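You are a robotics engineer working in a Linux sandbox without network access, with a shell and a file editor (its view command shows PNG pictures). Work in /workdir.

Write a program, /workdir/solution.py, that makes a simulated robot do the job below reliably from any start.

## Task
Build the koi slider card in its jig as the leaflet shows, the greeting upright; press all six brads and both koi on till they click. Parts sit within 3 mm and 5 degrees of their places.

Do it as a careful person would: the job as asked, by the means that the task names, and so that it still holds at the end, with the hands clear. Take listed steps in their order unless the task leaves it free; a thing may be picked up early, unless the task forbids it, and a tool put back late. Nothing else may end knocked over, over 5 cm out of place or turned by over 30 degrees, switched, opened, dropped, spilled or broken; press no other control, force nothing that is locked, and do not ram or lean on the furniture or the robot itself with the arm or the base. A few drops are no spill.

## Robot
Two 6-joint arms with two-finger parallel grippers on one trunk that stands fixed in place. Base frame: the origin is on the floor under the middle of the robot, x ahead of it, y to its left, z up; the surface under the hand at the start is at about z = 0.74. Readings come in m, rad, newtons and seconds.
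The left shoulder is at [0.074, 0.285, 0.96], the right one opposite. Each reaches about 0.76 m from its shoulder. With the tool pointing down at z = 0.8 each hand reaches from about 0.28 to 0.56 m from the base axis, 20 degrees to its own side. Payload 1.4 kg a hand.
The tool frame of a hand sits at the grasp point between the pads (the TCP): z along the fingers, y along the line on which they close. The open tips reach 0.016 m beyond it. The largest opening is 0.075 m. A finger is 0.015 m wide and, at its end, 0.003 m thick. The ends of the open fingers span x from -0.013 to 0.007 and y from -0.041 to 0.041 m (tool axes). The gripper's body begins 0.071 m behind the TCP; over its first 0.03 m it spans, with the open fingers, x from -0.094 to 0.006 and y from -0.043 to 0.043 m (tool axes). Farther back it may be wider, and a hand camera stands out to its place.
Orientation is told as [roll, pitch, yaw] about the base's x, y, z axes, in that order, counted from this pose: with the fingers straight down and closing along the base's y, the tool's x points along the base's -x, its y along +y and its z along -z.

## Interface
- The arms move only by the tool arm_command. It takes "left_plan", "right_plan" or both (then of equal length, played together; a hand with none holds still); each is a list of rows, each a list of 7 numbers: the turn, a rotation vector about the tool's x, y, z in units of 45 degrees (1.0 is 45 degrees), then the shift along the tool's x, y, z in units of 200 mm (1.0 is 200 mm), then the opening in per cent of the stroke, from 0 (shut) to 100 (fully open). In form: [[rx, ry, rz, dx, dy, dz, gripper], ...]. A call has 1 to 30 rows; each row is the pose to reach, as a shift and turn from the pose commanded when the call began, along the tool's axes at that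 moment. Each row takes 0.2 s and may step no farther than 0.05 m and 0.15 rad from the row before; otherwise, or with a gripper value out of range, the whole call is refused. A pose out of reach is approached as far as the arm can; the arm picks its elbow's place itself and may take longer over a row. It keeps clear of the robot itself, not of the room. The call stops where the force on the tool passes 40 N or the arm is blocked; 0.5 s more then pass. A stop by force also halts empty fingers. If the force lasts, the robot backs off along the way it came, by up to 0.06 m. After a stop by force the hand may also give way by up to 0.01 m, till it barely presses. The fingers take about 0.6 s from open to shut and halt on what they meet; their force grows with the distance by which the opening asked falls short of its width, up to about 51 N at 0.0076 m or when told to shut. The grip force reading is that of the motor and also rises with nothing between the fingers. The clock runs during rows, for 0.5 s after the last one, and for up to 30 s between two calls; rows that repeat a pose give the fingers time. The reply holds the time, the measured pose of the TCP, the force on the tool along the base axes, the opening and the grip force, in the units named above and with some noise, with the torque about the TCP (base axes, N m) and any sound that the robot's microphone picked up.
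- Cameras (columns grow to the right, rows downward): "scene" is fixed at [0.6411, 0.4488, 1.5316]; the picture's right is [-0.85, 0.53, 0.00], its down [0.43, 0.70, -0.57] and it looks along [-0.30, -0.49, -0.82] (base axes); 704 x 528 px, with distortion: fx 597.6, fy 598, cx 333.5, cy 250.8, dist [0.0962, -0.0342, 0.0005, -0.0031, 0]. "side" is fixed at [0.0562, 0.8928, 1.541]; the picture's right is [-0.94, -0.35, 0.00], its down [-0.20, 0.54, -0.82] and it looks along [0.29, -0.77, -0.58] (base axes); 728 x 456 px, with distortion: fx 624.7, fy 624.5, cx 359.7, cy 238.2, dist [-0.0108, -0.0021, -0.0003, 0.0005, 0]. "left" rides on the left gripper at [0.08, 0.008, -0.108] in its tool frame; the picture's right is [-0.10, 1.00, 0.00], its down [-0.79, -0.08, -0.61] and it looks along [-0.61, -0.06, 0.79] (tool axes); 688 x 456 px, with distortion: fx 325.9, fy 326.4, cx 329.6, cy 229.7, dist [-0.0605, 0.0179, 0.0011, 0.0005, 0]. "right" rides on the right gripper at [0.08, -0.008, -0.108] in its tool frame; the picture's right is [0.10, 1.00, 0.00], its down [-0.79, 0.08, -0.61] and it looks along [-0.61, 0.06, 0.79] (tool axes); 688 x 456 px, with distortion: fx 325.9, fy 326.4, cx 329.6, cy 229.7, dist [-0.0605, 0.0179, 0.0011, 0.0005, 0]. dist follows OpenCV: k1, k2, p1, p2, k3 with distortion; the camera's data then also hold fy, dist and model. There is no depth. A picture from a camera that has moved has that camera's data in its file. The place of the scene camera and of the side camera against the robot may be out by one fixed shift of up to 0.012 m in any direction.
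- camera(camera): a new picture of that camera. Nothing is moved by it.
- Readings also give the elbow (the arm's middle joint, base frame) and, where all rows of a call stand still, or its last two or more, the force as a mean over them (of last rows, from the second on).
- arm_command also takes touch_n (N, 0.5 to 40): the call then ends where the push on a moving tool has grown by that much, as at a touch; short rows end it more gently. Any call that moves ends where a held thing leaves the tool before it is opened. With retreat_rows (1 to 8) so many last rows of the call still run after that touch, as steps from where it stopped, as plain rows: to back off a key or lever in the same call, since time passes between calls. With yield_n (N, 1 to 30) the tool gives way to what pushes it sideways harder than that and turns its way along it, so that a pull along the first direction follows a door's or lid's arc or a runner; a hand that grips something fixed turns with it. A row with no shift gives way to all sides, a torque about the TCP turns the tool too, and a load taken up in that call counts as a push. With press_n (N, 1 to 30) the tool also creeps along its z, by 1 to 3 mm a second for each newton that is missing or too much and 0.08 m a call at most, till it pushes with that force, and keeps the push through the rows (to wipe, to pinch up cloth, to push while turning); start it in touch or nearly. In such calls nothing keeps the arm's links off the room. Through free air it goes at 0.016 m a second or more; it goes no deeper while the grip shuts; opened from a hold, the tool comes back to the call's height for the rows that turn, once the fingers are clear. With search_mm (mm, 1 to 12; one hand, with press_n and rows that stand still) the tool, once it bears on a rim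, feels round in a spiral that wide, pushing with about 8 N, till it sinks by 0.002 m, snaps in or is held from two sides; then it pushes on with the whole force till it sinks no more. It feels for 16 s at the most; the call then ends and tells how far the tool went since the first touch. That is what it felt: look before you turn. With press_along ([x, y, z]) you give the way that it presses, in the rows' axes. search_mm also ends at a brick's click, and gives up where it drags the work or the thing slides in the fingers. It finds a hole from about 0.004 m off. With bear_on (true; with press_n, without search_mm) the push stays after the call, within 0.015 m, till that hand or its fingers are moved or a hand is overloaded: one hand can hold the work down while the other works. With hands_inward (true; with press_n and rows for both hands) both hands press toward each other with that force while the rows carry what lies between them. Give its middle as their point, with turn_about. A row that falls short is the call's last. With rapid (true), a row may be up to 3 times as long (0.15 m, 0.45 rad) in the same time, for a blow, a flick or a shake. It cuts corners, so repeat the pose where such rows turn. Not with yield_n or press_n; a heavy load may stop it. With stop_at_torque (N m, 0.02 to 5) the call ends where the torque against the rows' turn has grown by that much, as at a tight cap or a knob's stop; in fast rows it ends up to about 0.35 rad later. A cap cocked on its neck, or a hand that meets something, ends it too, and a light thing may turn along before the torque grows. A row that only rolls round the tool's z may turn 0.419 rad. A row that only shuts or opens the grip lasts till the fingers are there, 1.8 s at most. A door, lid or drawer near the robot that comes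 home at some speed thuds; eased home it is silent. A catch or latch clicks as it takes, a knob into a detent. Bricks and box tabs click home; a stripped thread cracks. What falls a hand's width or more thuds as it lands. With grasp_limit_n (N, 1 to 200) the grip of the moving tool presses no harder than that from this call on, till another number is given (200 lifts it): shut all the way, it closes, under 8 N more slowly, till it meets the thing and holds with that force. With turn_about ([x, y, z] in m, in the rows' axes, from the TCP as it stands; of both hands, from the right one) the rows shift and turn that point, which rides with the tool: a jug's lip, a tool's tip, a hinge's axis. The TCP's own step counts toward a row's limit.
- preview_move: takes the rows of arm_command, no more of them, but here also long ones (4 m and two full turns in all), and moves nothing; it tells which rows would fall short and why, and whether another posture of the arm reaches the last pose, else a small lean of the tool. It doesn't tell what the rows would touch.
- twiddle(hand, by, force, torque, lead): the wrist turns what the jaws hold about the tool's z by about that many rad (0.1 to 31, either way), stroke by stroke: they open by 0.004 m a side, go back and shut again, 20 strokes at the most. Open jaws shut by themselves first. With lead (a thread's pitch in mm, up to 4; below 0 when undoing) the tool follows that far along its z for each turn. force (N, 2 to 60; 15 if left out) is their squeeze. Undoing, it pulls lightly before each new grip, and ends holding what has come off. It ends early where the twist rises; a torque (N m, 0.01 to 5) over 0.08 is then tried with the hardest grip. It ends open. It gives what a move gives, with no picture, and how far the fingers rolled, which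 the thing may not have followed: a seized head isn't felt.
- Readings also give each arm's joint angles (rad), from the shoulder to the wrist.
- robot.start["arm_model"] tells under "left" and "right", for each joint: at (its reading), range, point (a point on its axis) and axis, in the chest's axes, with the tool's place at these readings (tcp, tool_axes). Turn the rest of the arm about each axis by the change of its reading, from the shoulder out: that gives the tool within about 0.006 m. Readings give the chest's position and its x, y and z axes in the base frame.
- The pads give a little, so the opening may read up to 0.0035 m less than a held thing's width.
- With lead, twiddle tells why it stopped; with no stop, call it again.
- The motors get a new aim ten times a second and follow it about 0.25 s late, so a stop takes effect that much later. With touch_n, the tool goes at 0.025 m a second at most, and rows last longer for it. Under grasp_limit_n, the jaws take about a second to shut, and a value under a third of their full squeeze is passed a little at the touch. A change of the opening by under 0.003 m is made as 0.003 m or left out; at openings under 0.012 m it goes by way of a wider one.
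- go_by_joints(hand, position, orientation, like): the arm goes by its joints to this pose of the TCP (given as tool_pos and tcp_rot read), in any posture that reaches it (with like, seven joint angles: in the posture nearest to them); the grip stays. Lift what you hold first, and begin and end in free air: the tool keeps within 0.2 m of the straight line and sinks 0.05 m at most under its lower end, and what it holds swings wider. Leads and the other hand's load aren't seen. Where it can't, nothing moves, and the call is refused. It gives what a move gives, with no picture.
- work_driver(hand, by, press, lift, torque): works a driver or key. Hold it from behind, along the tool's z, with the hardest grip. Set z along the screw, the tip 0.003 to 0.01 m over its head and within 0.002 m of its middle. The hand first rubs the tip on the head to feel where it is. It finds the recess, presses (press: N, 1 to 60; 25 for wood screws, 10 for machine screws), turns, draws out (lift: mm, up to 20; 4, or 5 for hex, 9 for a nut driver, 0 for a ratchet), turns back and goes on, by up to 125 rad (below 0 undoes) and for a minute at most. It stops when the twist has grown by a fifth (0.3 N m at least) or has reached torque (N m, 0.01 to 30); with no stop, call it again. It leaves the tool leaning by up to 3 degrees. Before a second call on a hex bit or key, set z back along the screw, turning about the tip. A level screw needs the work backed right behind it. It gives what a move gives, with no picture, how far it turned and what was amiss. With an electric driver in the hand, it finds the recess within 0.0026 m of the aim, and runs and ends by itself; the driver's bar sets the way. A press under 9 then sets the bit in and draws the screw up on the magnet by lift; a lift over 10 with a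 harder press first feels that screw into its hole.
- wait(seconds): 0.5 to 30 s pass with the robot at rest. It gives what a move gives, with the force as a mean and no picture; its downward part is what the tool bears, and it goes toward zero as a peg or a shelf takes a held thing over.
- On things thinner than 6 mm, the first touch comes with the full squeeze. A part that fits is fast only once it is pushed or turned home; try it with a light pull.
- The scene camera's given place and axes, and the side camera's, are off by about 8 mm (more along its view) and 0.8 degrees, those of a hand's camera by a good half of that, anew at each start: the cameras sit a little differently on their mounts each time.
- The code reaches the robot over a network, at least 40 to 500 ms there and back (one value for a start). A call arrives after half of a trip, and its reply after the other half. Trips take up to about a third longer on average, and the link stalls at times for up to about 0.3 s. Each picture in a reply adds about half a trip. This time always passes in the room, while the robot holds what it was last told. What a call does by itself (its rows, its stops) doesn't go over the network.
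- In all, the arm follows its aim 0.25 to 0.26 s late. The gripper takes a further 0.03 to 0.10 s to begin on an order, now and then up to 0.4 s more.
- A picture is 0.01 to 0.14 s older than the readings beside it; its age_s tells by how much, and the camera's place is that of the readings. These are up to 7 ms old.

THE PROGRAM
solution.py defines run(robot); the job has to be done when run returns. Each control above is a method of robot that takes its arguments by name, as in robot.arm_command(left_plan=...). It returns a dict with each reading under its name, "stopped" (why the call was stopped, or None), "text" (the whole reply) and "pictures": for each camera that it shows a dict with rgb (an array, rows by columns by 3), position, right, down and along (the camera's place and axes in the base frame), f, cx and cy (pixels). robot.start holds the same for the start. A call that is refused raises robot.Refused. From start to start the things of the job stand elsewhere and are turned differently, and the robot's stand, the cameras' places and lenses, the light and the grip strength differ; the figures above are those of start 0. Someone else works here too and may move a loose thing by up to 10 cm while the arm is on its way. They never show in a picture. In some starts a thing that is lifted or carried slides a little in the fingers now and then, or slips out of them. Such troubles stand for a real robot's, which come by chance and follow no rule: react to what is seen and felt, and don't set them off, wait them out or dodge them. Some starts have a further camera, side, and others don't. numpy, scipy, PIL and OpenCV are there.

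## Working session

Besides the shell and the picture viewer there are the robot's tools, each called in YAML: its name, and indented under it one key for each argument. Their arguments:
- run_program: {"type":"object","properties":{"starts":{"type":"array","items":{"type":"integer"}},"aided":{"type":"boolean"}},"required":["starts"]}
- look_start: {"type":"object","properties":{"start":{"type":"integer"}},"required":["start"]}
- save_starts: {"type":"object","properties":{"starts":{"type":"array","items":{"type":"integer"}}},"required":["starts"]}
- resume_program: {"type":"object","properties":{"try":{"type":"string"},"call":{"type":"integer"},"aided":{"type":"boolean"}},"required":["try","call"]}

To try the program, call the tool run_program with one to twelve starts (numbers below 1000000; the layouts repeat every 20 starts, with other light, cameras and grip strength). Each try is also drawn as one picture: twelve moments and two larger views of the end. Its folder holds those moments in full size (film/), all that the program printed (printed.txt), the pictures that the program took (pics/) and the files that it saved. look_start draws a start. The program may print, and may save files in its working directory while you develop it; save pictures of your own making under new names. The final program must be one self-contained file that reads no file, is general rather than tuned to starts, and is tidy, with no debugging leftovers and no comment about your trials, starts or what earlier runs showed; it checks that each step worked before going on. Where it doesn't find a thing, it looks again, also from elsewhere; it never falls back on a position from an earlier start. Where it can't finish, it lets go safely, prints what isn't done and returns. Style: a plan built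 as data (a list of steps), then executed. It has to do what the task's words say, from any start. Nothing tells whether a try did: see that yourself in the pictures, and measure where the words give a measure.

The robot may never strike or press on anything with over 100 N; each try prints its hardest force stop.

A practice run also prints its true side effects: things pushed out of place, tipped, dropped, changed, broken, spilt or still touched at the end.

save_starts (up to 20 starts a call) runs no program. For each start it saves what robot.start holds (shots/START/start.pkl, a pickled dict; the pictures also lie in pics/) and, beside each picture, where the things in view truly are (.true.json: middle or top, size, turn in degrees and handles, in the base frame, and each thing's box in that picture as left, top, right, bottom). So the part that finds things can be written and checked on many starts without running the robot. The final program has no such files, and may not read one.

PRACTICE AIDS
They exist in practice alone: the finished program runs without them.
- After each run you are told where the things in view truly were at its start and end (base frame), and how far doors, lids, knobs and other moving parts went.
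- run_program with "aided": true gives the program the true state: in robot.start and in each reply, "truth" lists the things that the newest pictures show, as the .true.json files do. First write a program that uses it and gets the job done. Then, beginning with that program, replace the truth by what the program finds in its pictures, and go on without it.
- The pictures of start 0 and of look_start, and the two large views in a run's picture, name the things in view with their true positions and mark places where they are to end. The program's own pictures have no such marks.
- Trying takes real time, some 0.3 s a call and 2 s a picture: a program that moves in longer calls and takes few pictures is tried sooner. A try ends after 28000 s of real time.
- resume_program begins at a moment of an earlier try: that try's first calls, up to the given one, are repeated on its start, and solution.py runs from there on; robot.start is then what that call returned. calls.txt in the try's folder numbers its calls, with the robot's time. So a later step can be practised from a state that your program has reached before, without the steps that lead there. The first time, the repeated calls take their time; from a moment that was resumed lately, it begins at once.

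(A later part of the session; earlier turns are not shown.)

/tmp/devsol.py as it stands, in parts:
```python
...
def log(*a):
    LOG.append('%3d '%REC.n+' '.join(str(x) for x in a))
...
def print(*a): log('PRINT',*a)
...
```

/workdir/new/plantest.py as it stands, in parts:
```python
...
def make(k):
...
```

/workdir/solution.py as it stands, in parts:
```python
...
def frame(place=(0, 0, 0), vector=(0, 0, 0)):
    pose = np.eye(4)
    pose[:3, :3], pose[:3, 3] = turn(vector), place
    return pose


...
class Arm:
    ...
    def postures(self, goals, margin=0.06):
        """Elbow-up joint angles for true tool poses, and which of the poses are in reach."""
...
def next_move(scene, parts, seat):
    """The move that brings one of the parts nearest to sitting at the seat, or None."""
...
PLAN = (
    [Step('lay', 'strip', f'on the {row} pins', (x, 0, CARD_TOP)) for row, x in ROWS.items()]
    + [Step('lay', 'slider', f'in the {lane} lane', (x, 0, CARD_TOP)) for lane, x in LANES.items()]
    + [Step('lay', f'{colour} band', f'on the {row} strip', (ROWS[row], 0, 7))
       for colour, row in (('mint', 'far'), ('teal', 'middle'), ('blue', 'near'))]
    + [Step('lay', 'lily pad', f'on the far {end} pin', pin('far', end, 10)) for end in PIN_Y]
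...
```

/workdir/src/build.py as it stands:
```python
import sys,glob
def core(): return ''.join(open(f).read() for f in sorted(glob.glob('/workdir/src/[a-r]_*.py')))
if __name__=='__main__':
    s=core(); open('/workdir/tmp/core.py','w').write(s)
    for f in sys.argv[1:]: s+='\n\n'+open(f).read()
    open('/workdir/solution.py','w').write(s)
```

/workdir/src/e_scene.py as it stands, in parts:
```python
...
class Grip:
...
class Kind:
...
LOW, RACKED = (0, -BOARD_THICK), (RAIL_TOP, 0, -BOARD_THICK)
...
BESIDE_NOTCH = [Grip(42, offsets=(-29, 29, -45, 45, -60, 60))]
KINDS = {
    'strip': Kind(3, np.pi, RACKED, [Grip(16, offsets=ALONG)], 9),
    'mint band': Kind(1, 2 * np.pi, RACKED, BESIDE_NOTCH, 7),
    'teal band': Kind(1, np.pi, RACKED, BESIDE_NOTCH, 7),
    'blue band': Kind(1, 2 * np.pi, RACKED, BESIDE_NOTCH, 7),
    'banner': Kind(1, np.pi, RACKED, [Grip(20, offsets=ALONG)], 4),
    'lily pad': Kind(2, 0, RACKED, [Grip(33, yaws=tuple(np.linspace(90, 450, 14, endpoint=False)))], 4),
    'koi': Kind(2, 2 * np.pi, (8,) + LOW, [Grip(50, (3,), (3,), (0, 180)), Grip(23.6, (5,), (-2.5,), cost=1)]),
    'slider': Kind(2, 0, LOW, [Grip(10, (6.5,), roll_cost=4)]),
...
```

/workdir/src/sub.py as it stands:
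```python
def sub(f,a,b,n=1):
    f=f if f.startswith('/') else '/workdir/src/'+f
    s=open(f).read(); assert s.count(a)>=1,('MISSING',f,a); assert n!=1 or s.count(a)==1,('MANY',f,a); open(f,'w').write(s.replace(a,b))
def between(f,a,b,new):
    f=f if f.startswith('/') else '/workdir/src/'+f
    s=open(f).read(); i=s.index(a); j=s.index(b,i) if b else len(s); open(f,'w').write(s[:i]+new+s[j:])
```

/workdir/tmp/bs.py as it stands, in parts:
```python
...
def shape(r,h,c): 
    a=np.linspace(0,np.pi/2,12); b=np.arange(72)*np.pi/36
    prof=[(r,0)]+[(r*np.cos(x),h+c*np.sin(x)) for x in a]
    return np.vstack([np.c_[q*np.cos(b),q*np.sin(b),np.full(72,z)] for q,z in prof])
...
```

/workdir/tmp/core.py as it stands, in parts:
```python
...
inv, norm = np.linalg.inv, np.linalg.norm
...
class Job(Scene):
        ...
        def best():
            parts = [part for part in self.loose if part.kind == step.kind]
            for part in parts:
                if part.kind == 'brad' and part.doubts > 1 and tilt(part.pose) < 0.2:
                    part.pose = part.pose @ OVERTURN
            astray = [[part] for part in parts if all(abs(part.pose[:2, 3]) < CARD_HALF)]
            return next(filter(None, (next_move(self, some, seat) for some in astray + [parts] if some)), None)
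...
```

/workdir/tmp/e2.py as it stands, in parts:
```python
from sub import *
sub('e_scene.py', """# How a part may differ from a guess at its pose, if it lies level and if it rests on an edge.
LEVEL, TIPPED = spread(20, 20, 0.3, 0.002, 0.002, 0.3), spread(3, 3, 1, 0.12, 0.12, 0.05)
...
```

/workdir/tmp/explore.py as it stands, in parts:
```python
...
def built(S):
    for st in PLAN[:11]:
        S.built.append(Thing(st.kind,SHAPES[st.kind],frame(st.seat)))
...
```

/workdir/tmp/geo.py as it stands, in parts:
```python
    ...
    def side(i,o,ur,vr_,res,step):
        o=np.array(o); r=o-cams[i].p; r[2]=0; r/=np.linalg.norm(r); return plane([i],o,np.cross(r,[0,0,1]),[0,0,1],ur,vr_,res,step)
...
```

```bash
cd /workdir; cat > tmp/lily1.py <<'E'
import glob,os,json,sys,numpy as np,cv2
from PIL import Image
def load(f): return json.load(open(f[:-4]+'.json')),np.array(Image.open(f).convert('RGB'))
def proj(p,P):
    Q=(P.reshape(-1,3)-np.array(p['position']))@np.array([p['right'],p['down'],p['along']]).T
    K=np.array([[p['f'],0,p['cx']],[0,p.get('fy',p['f']),p['cy']],[0,0,1]])
    return cv2.projectPoints(Q,np.zeros(3),np.zeros(3),K,np.array(p['dist'],float))[0].reshape(*P.shape[:-1],2).astype(np.float32)
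def pads(f):
    p,rgb=load(f); h=cv2.cvtColor(cv2.GaussianBlur(rgb,(0,0),1),cv2.COLOR_RGB2HSV)
    m=((h[...,0]>45)&(h[...,0]<72)&(h[...,1]>110)).astype(np.uint8); m=cv2.morphologyEx(m,cv2.MORPH_CLOSE,np.ones((7,7)))
    out=[]
    for c in cv2.findContours(m,cv2.RETR_EXTERNAL,cv2.CHAIN_APPROX_NONE)[0]:
        c=cv2.convexHull(c)
        if cv2.contourArea(c)<2200 or len(c)<6: continue
        (u,v),(a,b),_=cv2.fitEllipse(c); K=np.array([[p['f'],0,p['cx']],[0,p.get('fy',p['f']),p['cy']],[0,0,1]])
        n=np.r_[cv2.undistortPoints(np.array([[[u,v]]]),K,np.array(p['dist'],float))[0,0],1]
        P=np.array(p['position'])+n@np.array([p['right'],p['down'],p['along']])*0.034*p['f']/max(a,b)
        ang=np.radians(np.arange(0,360,2)); rad=np.arange(7,14,0.7)/1000; best=(0,0)
        g=cv2.GaussianBlur(rgb[...,0].astype(np.float32),(0,0),0.6); g=(g-cv2.GaussianBlur(g,(0,0),2.5)).clip(-12,12)
        for dx in np.arange(-4,4.1,.8)/1000:
            for dy in np.arange(-4,4.1,.8)/1000:
                uv=proj(p,P+np.stack([dx+np.outer(rad,np.cos(ang)),dy+np.outer(rad,np.sin(ang)),np.zeros((len(rad),len(ang)))],-1))
                z=(cv2.remap(g,uv[...,0],uv[...,1],cv2.INTER_LINEAR)*np.exp(12j*ang)).mean()
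                if abs(z)>best[0]: best=(abs(z),np.degrees(np.angle(z))/12)
        out.append('(%.0f,%.0f,%.0f) veins %+.0f [%.1f]'%(*(P*1000),best[1],best[0]))
    return p,out
for d in sys.argv[1:]:
    print(d)
    for f in sorted(glob.glob(f'runs/{d}/pics/*.png'),key=lambda f:int(os.path.basename(f).split('_')[0])):
        n=int(os.path.basename(f).split('_')[0])
        if 'scene' in f or 'side' in f or not 330<n<680: continue
        p,out=pads(f)
        if out:
            r=np.array(p['right']); s=0.1 if 'left' in f else -0.1
            print(' ',os.path.basename(f),'yaw %.0f tilt %.0f'%(np.degrees(np.arctan2(-r[0],r[1])),np.degrees(np.arccos(-p['along'][2]))),' | '.join(out))
E
python3 tmp/lily1.py 063_start331 > tmp/l331.txt & python3 tmp/lily1.py 063_start333 > tmp/l333.txt; wait; cat tmp/l331.txt tmp/l333.txt
```

```text
063_start331
  440_left.png yaw -71 tilt 77 (380,-245,767) veins -2 [0.8]
  475_right.png yaw 21 tilt 57 (388,-345,755) veins +4 [1.9]
  479_right.png yaw 21 tilt 57 (389,-345,756) veins +4 [1.6]
  485_right.png yaw 21 tilt 57 (387,-344,758) veins +1 [1.2]
  489_right.png yaw 21 tilt 58 (593,-128,798) veins +0 [1.1]
  498_right.png yaw 21 tilt 58 (592,-126,775) veins +15 [0.3]
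  507_right.png yaw 21 tilt 57 (582,-129,767) veins +4 [1.4]
  525_right.png yaw 98 tilt 68 (572,-135,787) veins +4 [1.0]
  531_right.png yaw 98 tilt 68 (571,-134,783) veins +5 [1.0]
  541_right.png yaw 98 tilt 68 (572,-134,787) veins +5 [0.9]
  608_right.png yaw 143 tilt 18 (579,-117,754) veins -3 [0.6]
  621_right.png yaw 143 tilt 18 (581,-119,756) veins +2 [1.0]
  626_right.png yaw 143 tilt 18 (581,-118,754) veins +8 [0.8]
  653_right.png yaw 98 tilt 9 (566,-118,771) veins +4 [1.2]
  668_right.png yaw -82 tilt 8 (579,23,756) veins -6 [1.6]
  675_right.png yaw -82 tilt 9 (579,23,757) veins -6 [1.2]
063_start333
  369_left.png yaw -97 tilt 36 (327,-52,763) veins -1 [2.1]
  373_left.png yaw -97 tilt 36 (327,-52,764) veins -1 [1.8]
  379_left.png yaw -97 tilt 36 (328,-51,770) veins -0 [1.4]
  383_left.png yaw -97 tilt 36 (529,212,804) veins +0 [1.5]
  389_left.png yaw -97 tilt 36 (530,213,784) veins -0 [1.6]
  400_left.png yaw -97 tilt 36 (527,213,764) veins -1 [2.3]
  403_left.png yaw -70 tilt 66 (332,-150,766) veins -1 [1.6]
  407_left.png yaw -69 tilt 67 (331,-150,767) veins -1 [1.3]
  435_left.png yaw -70 tilt 66 (532,67,765) veins -10 [1.9]
  454_left.png yaw -97 tilt 36 (520,217,784) veins -2 [1.5]
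  459_left.png yaw -97 tilt 36 (520,216,783) veins -2 [1.3]
  471_left.png yaw -97 tilt 36 (520,217,784) veins -2 [1.4]
  488_left.png yaw 53 tilt 38 (534,228,761) veins -2 [1.5]
  494_left.png yaw 53 tilt 38 (532,224,765) veins -4 [1.1]
  529_left.png yaw -141 tilt 17 (529,69,773) veins -9 [1.6] | (531,206,785) veins -4 [0.9]
  533_left.png yaw -141 tilt 17 (526,68,762) veins -13 [1.1] | (532,203,785) veins -4 [0.8]
  623_left.png yaw 69 tilt 9 (534,78,756) veins -10 [0.8]
  628_left.png yaw 69 tilt 9 (533,78,759) veins -12 [0.7]
```

```bash
cd /workdir; cat > tmp/lily2.py <<'E'
import glob,os,json,sys,re,numpy as np,cv2
src=open('tmp/lily1.py').read().split('for d in sys.argv')[0]; exec(src)
O={0:(487,-55),1:(487,95),2:(387,-55),3:(587,-55),4:(537,-5),5:(487,-5),6:(587,95),7:(487,-5),8:(537,-5),9:(537,145),10:(537,95),11:(537,-55),12:(487,45),13:(487,145),14:(437,-55),15:(437,-55),16:(537,45),17:(487,145),18:(437,-55),19:(487,95)}
cands=[]
for d in sorted(glob.glob('runs/063_*')+glob.glob('runs/059_*')+glob.glob('runs/054_*')):
    k=int(d.split('start')[1])%20
    for f in glob.glob(d+'/pics/*.json'):
        if 'scene' in f or 'side' in f or int(os.path.basename(f).split('_')[0])>470: continue
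        p=json.load(open(f))
        for y in (-190,-290):
            c=np.array([O[k][0]-160,O[k][1]+y,762])/1000; v=c-p['position']; r=np.linalg.norm(v)
            if r<0.2 and -v[2]/r>0.93 and v@p['along']/r>0.85: cands.append((r,f[:-5]+'.png',c))
cands.sort(key=lambda c:c[0]); R=[]; ims=[]
ang=np.radians(np.arange(0,360,2)); rad=np.arange(11,22,0.1)/1000
for r,f,c in cands[:150]:
    p,rgb=load(f); g=rgb[...,1].astype(np.float32)/(rgb[...,0].astype(np.float32)+8); ok=False
    n=140; gg=np.linspace(35,-35,n)/1000; X,Y=np.meshgrid(gg,gg,indexing='ij'); uv=proj(p,c+np.stack([X,Y,0*X],-1))
    m=cv2.remap(g,uv[...,0],uv[...,1],cv2.INTER_LINEAR)>1.3
    if m.sum()<2500: continue
    c=c+np.array([X[m].mean(),Y[m].mean(),0])
    uv=proj(p,c+np.stack([np.outer(rad,np.cos(ang)),np.outer(rad,np.sin(ang)),np.zeros((len(rad),len(ang)))],-1))
    prof=cv2.remap(g,uv[...,0],uv[...,1],cv2.INTER_CUBIC); e=11+0.1*(prof>1.25).sum(0)
    A=np.c_[np.ones(180),np.cos(ang),np.sin(ang),np.cos(2*ang),np.sin(2*ang)]; res=e-A@np.linalg.lstsq(A,e,rcond=None)[0]
    if res.std()<0.35: R.append(res)
R=np.array(R); print(len(cands),len(R)); m=np.median(R,0); F=np.fft.rfft(m)/90
print([(h,round(abs(F[h]),2),round(-np.degrees(np.angle(F[h]))/h)) for h in range(3,30) if abs(F[h])>0.03])
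print(np.round(m,2).tolist())
E
python3 tmp/lily2.py
```

```text
58 55
[(12, np.float64(0.23), 1)]
[0.18, 0.17, 0.15, 0.11, 0.03, -0.08, -0.15, -0.2, -0.22, -0.2, -0.14, -0.05, 0.02, 0.12, 0.21, 0.23, 0.24, 0.23, 0.2, 0.09, -0.04, -0.17, -0.22, -0.21, -0.22, -0.18, -0.1, 0.01, 0.1, 0.2, 0.22, 0.23, 0.2, 0.1, 0.0, -0.09, -0.18, -0.23, -0.23, -0.26, -0.21, -0.09, -0.0, 0.07, 0.19, 0.22, 0.21, 0.21, 0.12, 0.04, -0.05, -0.16, -0.23, -0.22, -0.22, -0.18, -0.11, -0.01, 0.13, 0.19, 0.23, 0.26, 0.23, 0.13, 0.05, -0.08, -0.17, -0.21, -0.22, -0.22, -0.13, -0.09, 0.04, 0.16, 0.23, 0.25, 0.24, 0.2, 0.12, 0.03, -0.08, -0.16, -0.22, -0.22, -0.21, -0.1, -0.03, 0.05, 0.17, 0.17, 0.22, 0.21, 0.15, 0.06, -0.04, -0.11, -0.2, -0.23, -0.23, -0.21, -0.1, 0.01, 0.08, 0.15, 0.19, 0.22, 0.2, 0.16, 0.08, 0.01, -0.07, -0.18, -0.22, -0.2, -0.21, -0.14, -0.06, 0.05, 0.14, 0.2, 0.21, 0.23, 0.19, 0.11, 0.03, -0.04, -0.16, -0.2, -0.22, -0.22, -0.15, -0.06, 0.05, 0.13, 0.2, 0.21, 0.22, 0.18, 0.13, 0.01, -0.09, -0.19, -0.22, -0.22, -0.21, -0.16, -0.08, 0.02, 0.13, 0.2, 0.21, 0.2, 0.17, 0.11, 0.01, -0.09, -0.16, -0.17, -0.2, -0.21, -0.14, -0.04, 0.06, 0.16, 0.17, 0.21, 0.21, 0.18, 0.1, 0.0, -0.06, -0.16, -0.23, -0.23, -0.22, -0.18, -0.11, -0.02, 0.09, 0.18]
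```

```bash
cd /workdir; cat > tmp/lily3.py <<'E'
import glob,os,json,sys,re,numpy as np,cv2
src=open('tmp/lily1.py').read().split('for d in sys.argv')[0]; exec(src)
for d in sorted(glob.glob(sys.argv[1])):
    if not os.path.exists(d+'/log.txt'): continue
    L=open(d+'/log.txt').read().split('\n')
    out=[]
    for l in L:
        m=re.match(r'\s*(\d+) === lily pad (\w+) at \[(.*?)\] (\w+).*grip \[(.*?)\]',l)
        if m: out.append((m.group(2)[0],m.group(4)[:3],[round(float(x)) for x in m.group(5).split()[3:]]))
    print(d[5:],out)
E
python3 tmp/lily3.py 'runs/05[0]_*'; python3 tmp/lily3.py 'runs/048_*'
```

```text
050_start285 [('l', 'SEA', [0, -30, -39]), ('r', 'SEA', [0, -20, 13])]
050_start287 [('l', 'SEA', [0, -30, -39]), ('r', 'SEA', [0, -20, 13])]
050_start293 [('l', 'SEA', [0, 0, -90]), ('l', 'SEA', [0, -30, -64])]
050_start294 [('r', 'SEA', [0, -20, 64]), ('r', 'SEA', [0, 0, 13])]
050_start295 [('r', 'SEA', [0, 20, -64]), ('r', 'SEA', [0, 0, 13])]
050_start296 [('l', 'SEA', [0, -20, -39]), ('r', 'SEA', [0, -30, 39])]
050_start297 [('l', 'SEA', [0, 0, -64]), ('l', 'SEA', [0, -20, -90])]
050_start298 [('r', 'SEA', [0, -20, 64]), ('r', 'SEA', [0, 0, -13])]
050_start299 [('l', 'SEA', [0, -10, -39]), ('r', 'SEA', [0, -30, 39])]
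050_start300 [('r', 'SEA', [0, -30, 39]), ('r', 'SEA', [0, 0, -90])]
050_start301 [('l', 'SEA', [0, -10, -64]), ('r', 'SEA', [0, -30, 39])]
050_start302 [('r', 'SEA', [0, 0, -39]), ('r', 'SEA', [0, 0, 39])]
048_start253 [('l', 'SEA', [0, 0, -90]), ('l', 'SEA', [0, -30, -90])]
048_start266 [('l', 'SEA', [0, -30, -13]), ('l', 'SEA', [0, -50, -64])]
048_start271 [('l', 'SEA', [0, -40, -64]), ('r', 'SEA', [0, -20, 13])]
048_start272 [('l', 'SEA', [0, -20, -64]), ('r', 'SEA', [0, -20, 39])]
048_start273 [('l', 'SEA', [0, 0, -90]), ('l', 'SEA', [0, -30, -90])]
048_start274 [('r', 'SEA', [0, -20, 64]), ('r', 'SEA', [0, 0, -13])]
048_start275 [('r', 'SEA', [0, 20, -64]), ('r', 'SEA', [0, 0, 13])]
048_start276 [('l', 'SEA', [0, -20, -39]), ('r', 'SEA', [0, -30, 13])]
048_start277 [('l', 'SEA', [0, 0, -90]), ('l', 'SEA', [0, -30, -90])]
048_start278 [('r', 'SEA', [0, -20, 64]), ('r', 'SEA', [0, 0, -13])]
048_start279 [('l', 'SEA', [0, 0, -116]), ('r', 'SEA', [0, -30, 39])]
048_start280 [('r', 'SEA', [0, -30, 39]), ('r', 'SEA', [0, 0, -90])]
```

```bash
cd /workdir; cat > tmp/lily4.py <<'E'
import glob,os,json,sys,re,numpy as np,cv2,collections,pickle
src=open('tmp/lily1.py').read().split('for d in sys.argv')[0]; exec(src)
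rows=[]
for d in sorted(glob.glob('runs/0[345]*')):
    if not os.path.exists(d+'/log.txt'): continue
    L=open(d+'/log.txt').read().split('\n')
    for i,l in enumerate(L):
        m=re.match(r'\s*(\d+) === lily pad (\w+) at \[(.*?)\] (\w+).*grip \[(.*?)\]',l)
        if not m: continue
        at=[float(x) for x in m.group(3).split()]
        if abs(at[0]+160)>5 or at[2]<8 or min(abs(at[1]+190),abs(at[1]+290))>5: continue
        g=[float(x) for x in m.group(5).split()]; w=None
        for l2 in L[i+1:i+40]:
            if '===' in l2: break
            m2=re.search(r'grip 0 width (\S+)',l2)
            if m2: w=float(m2.group(1)); break
        if w: rows.append((round((g[5]+90)%180),round(g[3]),round(g[4]),w))
by=collections.defaultdict(list)
for r in rows: by[r[0]].append(r)
for k in sorted(by): print('closing',k,'n',len(by[k]),'widths',np.round(np.percentile([r[3] for r in by[k]],[0,25,50,75,100]),1))
E
python3 tmp/lily4.py
cat > tmp/lily5.py <<'E'
import glob,os,json,sys,re,numpy as np,cv2
src=open('tmp/lily1.py').read().split('for d in sys.argv')[0]; exec(src)
O={0:(487,-55),1:(487,95),2:(387,-55),3:(587,-55),4:(537,-5),5:(487,-5),6:(587,95),7:(487,-5),8:(537,-5),9:(537,145),10:(537,95),11:(537,-55),12:(487,45),13:(487,145),14:(437,-55),15:(437,-55),16:(537,45),17:(487,145),18:(437,-55),19:(487,95)}
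# the tool's closing line in the pictures taken nearest to each lily pad's stand
for d in sorted(glob.glob('runs/063_*')):
    k=int(d.split('start')[1])%20; out=[]
    for y in (-190,-290):
        c=np.array([O[k][0]-160,O[k][1]+y,762])/1000; best=None
        for f in glob.glob(d+'/pics/*.json'):
            if 'scene' in f or 'side' in f or int(os.path.basename(f).split('_')[0])>560: continue
            p=json.load(open(f)); s=1 if 'left' in f else -1
            C=np.array([[-0.1*s,1,0],[-0.79,-0.08*s,-0.61],[-0.61,-0.06*s,0.79]]); W=np.array([p['right'],p['down'],p['along']])
            R=W.T@np.linalg.inv(C.T); tcp=p['position']-R@np.array([0.08,0.008*s,-0.108]); r=np.linalg.norm(tcp+R[:,2]*0.013-c)
            if best is None or r<best[0]: best=(r,np.degrees(np.arctan2(R[1,1],R[0,1]))%180,np.degrees(np.arccos(min(1,-R[2,2]))),os.path.basename(f))
        out.append('%s closing %.0f lean %.0f'%(best[3][:-5],best[1],best[2]))
    print(d[-3:],out)
E
python3 tmp/lily5.py
```

```text
closing 0 n 30 widths [31.3 31.4 31.5 31.6 31.8]
closing 15 n 12 widths [32.9 32.9 33.  33.  33. ]
closing 26 n 18 widths [31.4 32.5 32.6 32.7 32.8]
closing 30 n 4 widths [32.1 32.2 32.2 32.2 32.3]
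closing 45 n 7 widths [32.4 32.4 32.5 32.6 32.8]
closing 51 n 19 widths [32.8 32.9 32.9 33.  33.1]
closing 60 n 3 widths [32.7 32.7 32.7 32.8 32.8]
closing 75 n 3 widths [31.5 31.6 31.6 31.8 31.9]
closing 77 n 10 widths [31.4 32.  32.  32.1 32.2]
closing 90 n 4 widths [32.9 32.9 33.  33.  33. ]
closing 103 n 19 widths [31.2 31.5 31.8 32.  32.4]
closing 105 n 7 widths [31.4 31.5 31.6 31.8 32.3]
closing 120 n 9 widths [32.6 32.7 32.7 32.9 32.9]
closing 129 n 16 widths [31.5 32.8 32.9 32.9 33. ]
closing 135 n 4 widths [31.4 32.1 32.3 32.3 32.4]
closing 150 n 1 widths [32. 32. 32. 32. 32.]
closing 154 n 10 widths [31.5 32.4 32.6 32.7 32.8]
327 ['378_left closing 50 lean 34', '430_right closing 97 lean 15']
328 ['414_left closing 53 lean 31', '449_right closing 5 lean 38']
329 ['478_left closing 151 lean 7', '514_left closing 23 lean 33']
330 ['415_left closing 75 lean 18', '452_right closing 2 lean 39']
331 ['450_left closing 24 lean 39', '485_right closing 106 lean 19']
332 ['382_left closing 32 lean 21', '417_right closing 130 lean 19']
333 ['379_left closing 179 lean 0', '413_left closing 25 lean 29']
334 ['385_right closing 153 lean 19', '420_right closing 102 lean 0']
335 ['417_right closing 101 lean 0', '382_right closing 25 lean 17']
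336 ['413_left closing 50 lean 22', '468_right closing 105 lean 29']
339 ['379_left closing 24 lean 8', '414_right closing 130 lean 28']
342 ['414_right closing 129 lean 0', '380_right closing 52 lean 0']
```

```bash
cd /workdir/src; cat > ../tmp/e_lily.py <<'E'
from sub import sub
sub('e_scene.py', "    'lily pad': Kind(2, 0, RACKED, [Grip(33, yaws=tuple(np.linspace(90, 450, 14, endpoint=False)))], 4),\n",
    "    'lily pad': Kind(2, 0, RACKED, FLATS_OR_CORNERS, 4),\n")
sub('e_scene.py', "KINDS = {\n", "# A lily pad's rim has ten flats; a grip between a flat and a corner would turn it.\n"
    "FLATS_OR_CORNERS = [Grip(33, yaws=tuple(range(90, 450, 36))), Grip(33, yaws=tuple(range(0, 360, 36)), cost=0.3)]\nKINDS = {\n")
E
PYTHONPATH=. python3 ../tmp/e_lily.py; python3 build.py; cd ..; awk 'length>120' solution.py; cd tmp; cat > lily6.py <<'E'
import sys
from plantest import *
new=KINDS['lily pad']; old=Kind(2,0,RACKED,[Grip(33,yaws=tuple(np.linspace(90,450,14,endpoint=False)))],4)
for k in eval(sys.argv[1]):
    line=[]
    for kind in (old,new):
        KINDS['lily pad']=kind; S=make(k); out=[]
        for st in PLAN[:8]:
            p=[p for p in S.loose if p.kind==st.kind]
            if p: S.loose.remove(p[0]); p[0].pose=frame(st.seat); S.built.append(p[0])
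        S.working=S.arms[0]
        for st in PLAN[8:10]:
            for _ in range(4):
                m=next_move(S,[p for p in S.loose if p.kind==st.kind],frame(st.seat))
                if m is None: out.append('NONE'); break
                T=m.part.pose@m.hold; c=np.degrees(np.arctan2(T[1,1],T[0,1]))%180
                q,_=m.arm.postures([T,m.seat@m.hold],0)
                out.append('%s%s c%.1f %s%s e%.0f'%(m.arm.side[0].upper(),'' if m.action=='seat' else '>'+m.action[:3],m.cost,ang(T),'' if kind is old else ' flat' if abs((c+18)%36-18)<5 else ' CORNER',100*q[:,2].min())); S.working=m.arm; p=m.part
                if m.action=='seat': S.loose.remove(p); p.pose=frame(st.seat); S.built.append(p); break
                p.pose=m.seat
        line.append(', '.join(out))
    print(k,'  =>  '.join(line),flush=True)
E
(timeout 500 python3 lily6.py "range(0,20,2)" > w3a.txt 2>&1 & timeout 500 python3 lily6.py "range(1,20,2)" > w3b.txt 2>&1; wait); sort -n w3a.txt w3b.txt
```

```text
0 R c0.9 l30 r-0 e115, R c0.3 l10 r-0 e95  =>  R c1.0 l30 r-0 flat e111, R c0.3 l10 r-0 flat e95
1 L c0.3 l10 r-0 e107, R c0.9 l30 r-0 e115  =>  L c0.3 l10 r-0 flat e107, R c1.0 l30 r-0 flat e110
2 R c0.4 l0 r-0 e97, R c0.3 l0 r-0 e138  =>  R c0.5 l-10 r0 flat e108, R c0.3 l-10 r-0 flat e111
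3 L c1.7 l50 r0 e101, R c1.2 l30 r0 e87  =>  L c1.7 l50 r0 flat e108, R c1.2 l30 r0 flat e88
4 L c0.9 l30 r0 e92, R c0.9 l30 r-0 e117  =>  L c0.8 l30 r0 flat e97, R c0.9 l30 r-0 flat e118
5 L c0.8 l30 r0 e115, R c0.6 l-10 r0 e107  =>  L c0.8 l30 r0 flat e120, R c0.6 l-10 r0 flat e107
6 L c0.8 l30 r-0 e99, L c1.7 l50 r0 e92  =>  L c0.8 l30 r-0 flat e99, L c1.7 l50 r0 flat e110
7 L c0.8 l30 r0 e115, R c0.6 l-10 r-0 e108  =>  L c0.8 l30 r0 flat e120, R c0.6 l-10 r-0 flat e108
8 L c0.9 l30 r0 e92, R c0.9 l30 r-0 e117  =>  L c0.8 l30 r0 flat e97, R c0.9 l30 r-0 flat e118
9 L c0.5 l20 r-0 e113, L c0.9 l30 r0 e93  =>  L c0.5 l-10 r0 flat e104, L c0.8 l30 r0 flat e104
10 L c0.5 l20 r0 e104, R c1.3 l40 r-0 e114  =>  L c0.5 l20 r0 flat e104, R c1.3 l40 r-0 flat e112
11 L c1.2 l40 r0 e96, R c0.7 l20 r0 e92  =>  L c1.2 l40 r0 flat e96, R c0.7 l20 r0 flat e92
12 L c0.6 l20 r-0 e120, R c0.6 l20 r0 e95  =>  L c0.6 l20 r-0 flat e120, R c0.6 l20 r0 flat e96
13 L c0.3 l0 r-0 e109, L c0.9 l30 r0 e108  =>  L c0.3 l0 r-0 flat e109, L c0.9 l30 r0 flat e108
14 R c0.7 l20 r-0 e108, R c0.2 l-0 r-0 e98  =>  R c0.7 l20 r-0 flat e94, R c0.2 l-0 r-0 flat e98
15 R c0.7 l20 r-0 e108, R c0.2 l0 r0 e98  =>  R c0.7 l20 r-0 flat e94, R c0.2 l0 r0 flat e98
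16 L c0.8 l30 r0 e126, R c0.9 l30 r0 e95  =>  L c0.9 l30 r0 flat e116, R c0.9 l30 r0 flat e97
17 L c0.3 l0 r-0 e109, L c0.9 l30 r-0 e108  =>  L c0.3 l0 r-0 flat e109, L c0.9 l30 r-0 flat e108
18 R c0.7 l20 r-0 e107, R c0.2 l0 r0 e98  =>  R c0.7 l20 r-0 flat e94, R c0.2 l0 r0 flat e98
19 L c0.3 l10 r-0 e107, R c0.9 l30 r-0 e115  =>  L c0.3 l10 r-0 flat e107, R c1.0 l30 r-0 flat e110
```

```bash
cd /workdir; cp solution.py tmp/sol_064.py; diff tmp/sol_062.py solution.py; ls runs | sed 's/.*start//' | sort -n | uniq | awk '$1>=327' | tr '\n' ' '
```

```text
954a955,956
> # A lily pad's rim has ten flats; a grip between a flat and a corner would turn it.
> FLATS_OR_CORNERS = [Grip(33, yaws=tuple(range(90, 450, 36))), Grip(33, yaws=tuple(range(0, 360, 36)), cost=0.3)]
961c963
<     'lily pad': Kind(2, 0, RACKED, [Grip(33, yaws=tuple(np.linspace(90, 450, 14, endpoint=False)))], 4),
---
>     'lily pad': Kind(2, 0, RACKED, FLATS_OR_CORNERS, 4),
327 328 329 330 331 332 333 334 335 336 339 342 
```

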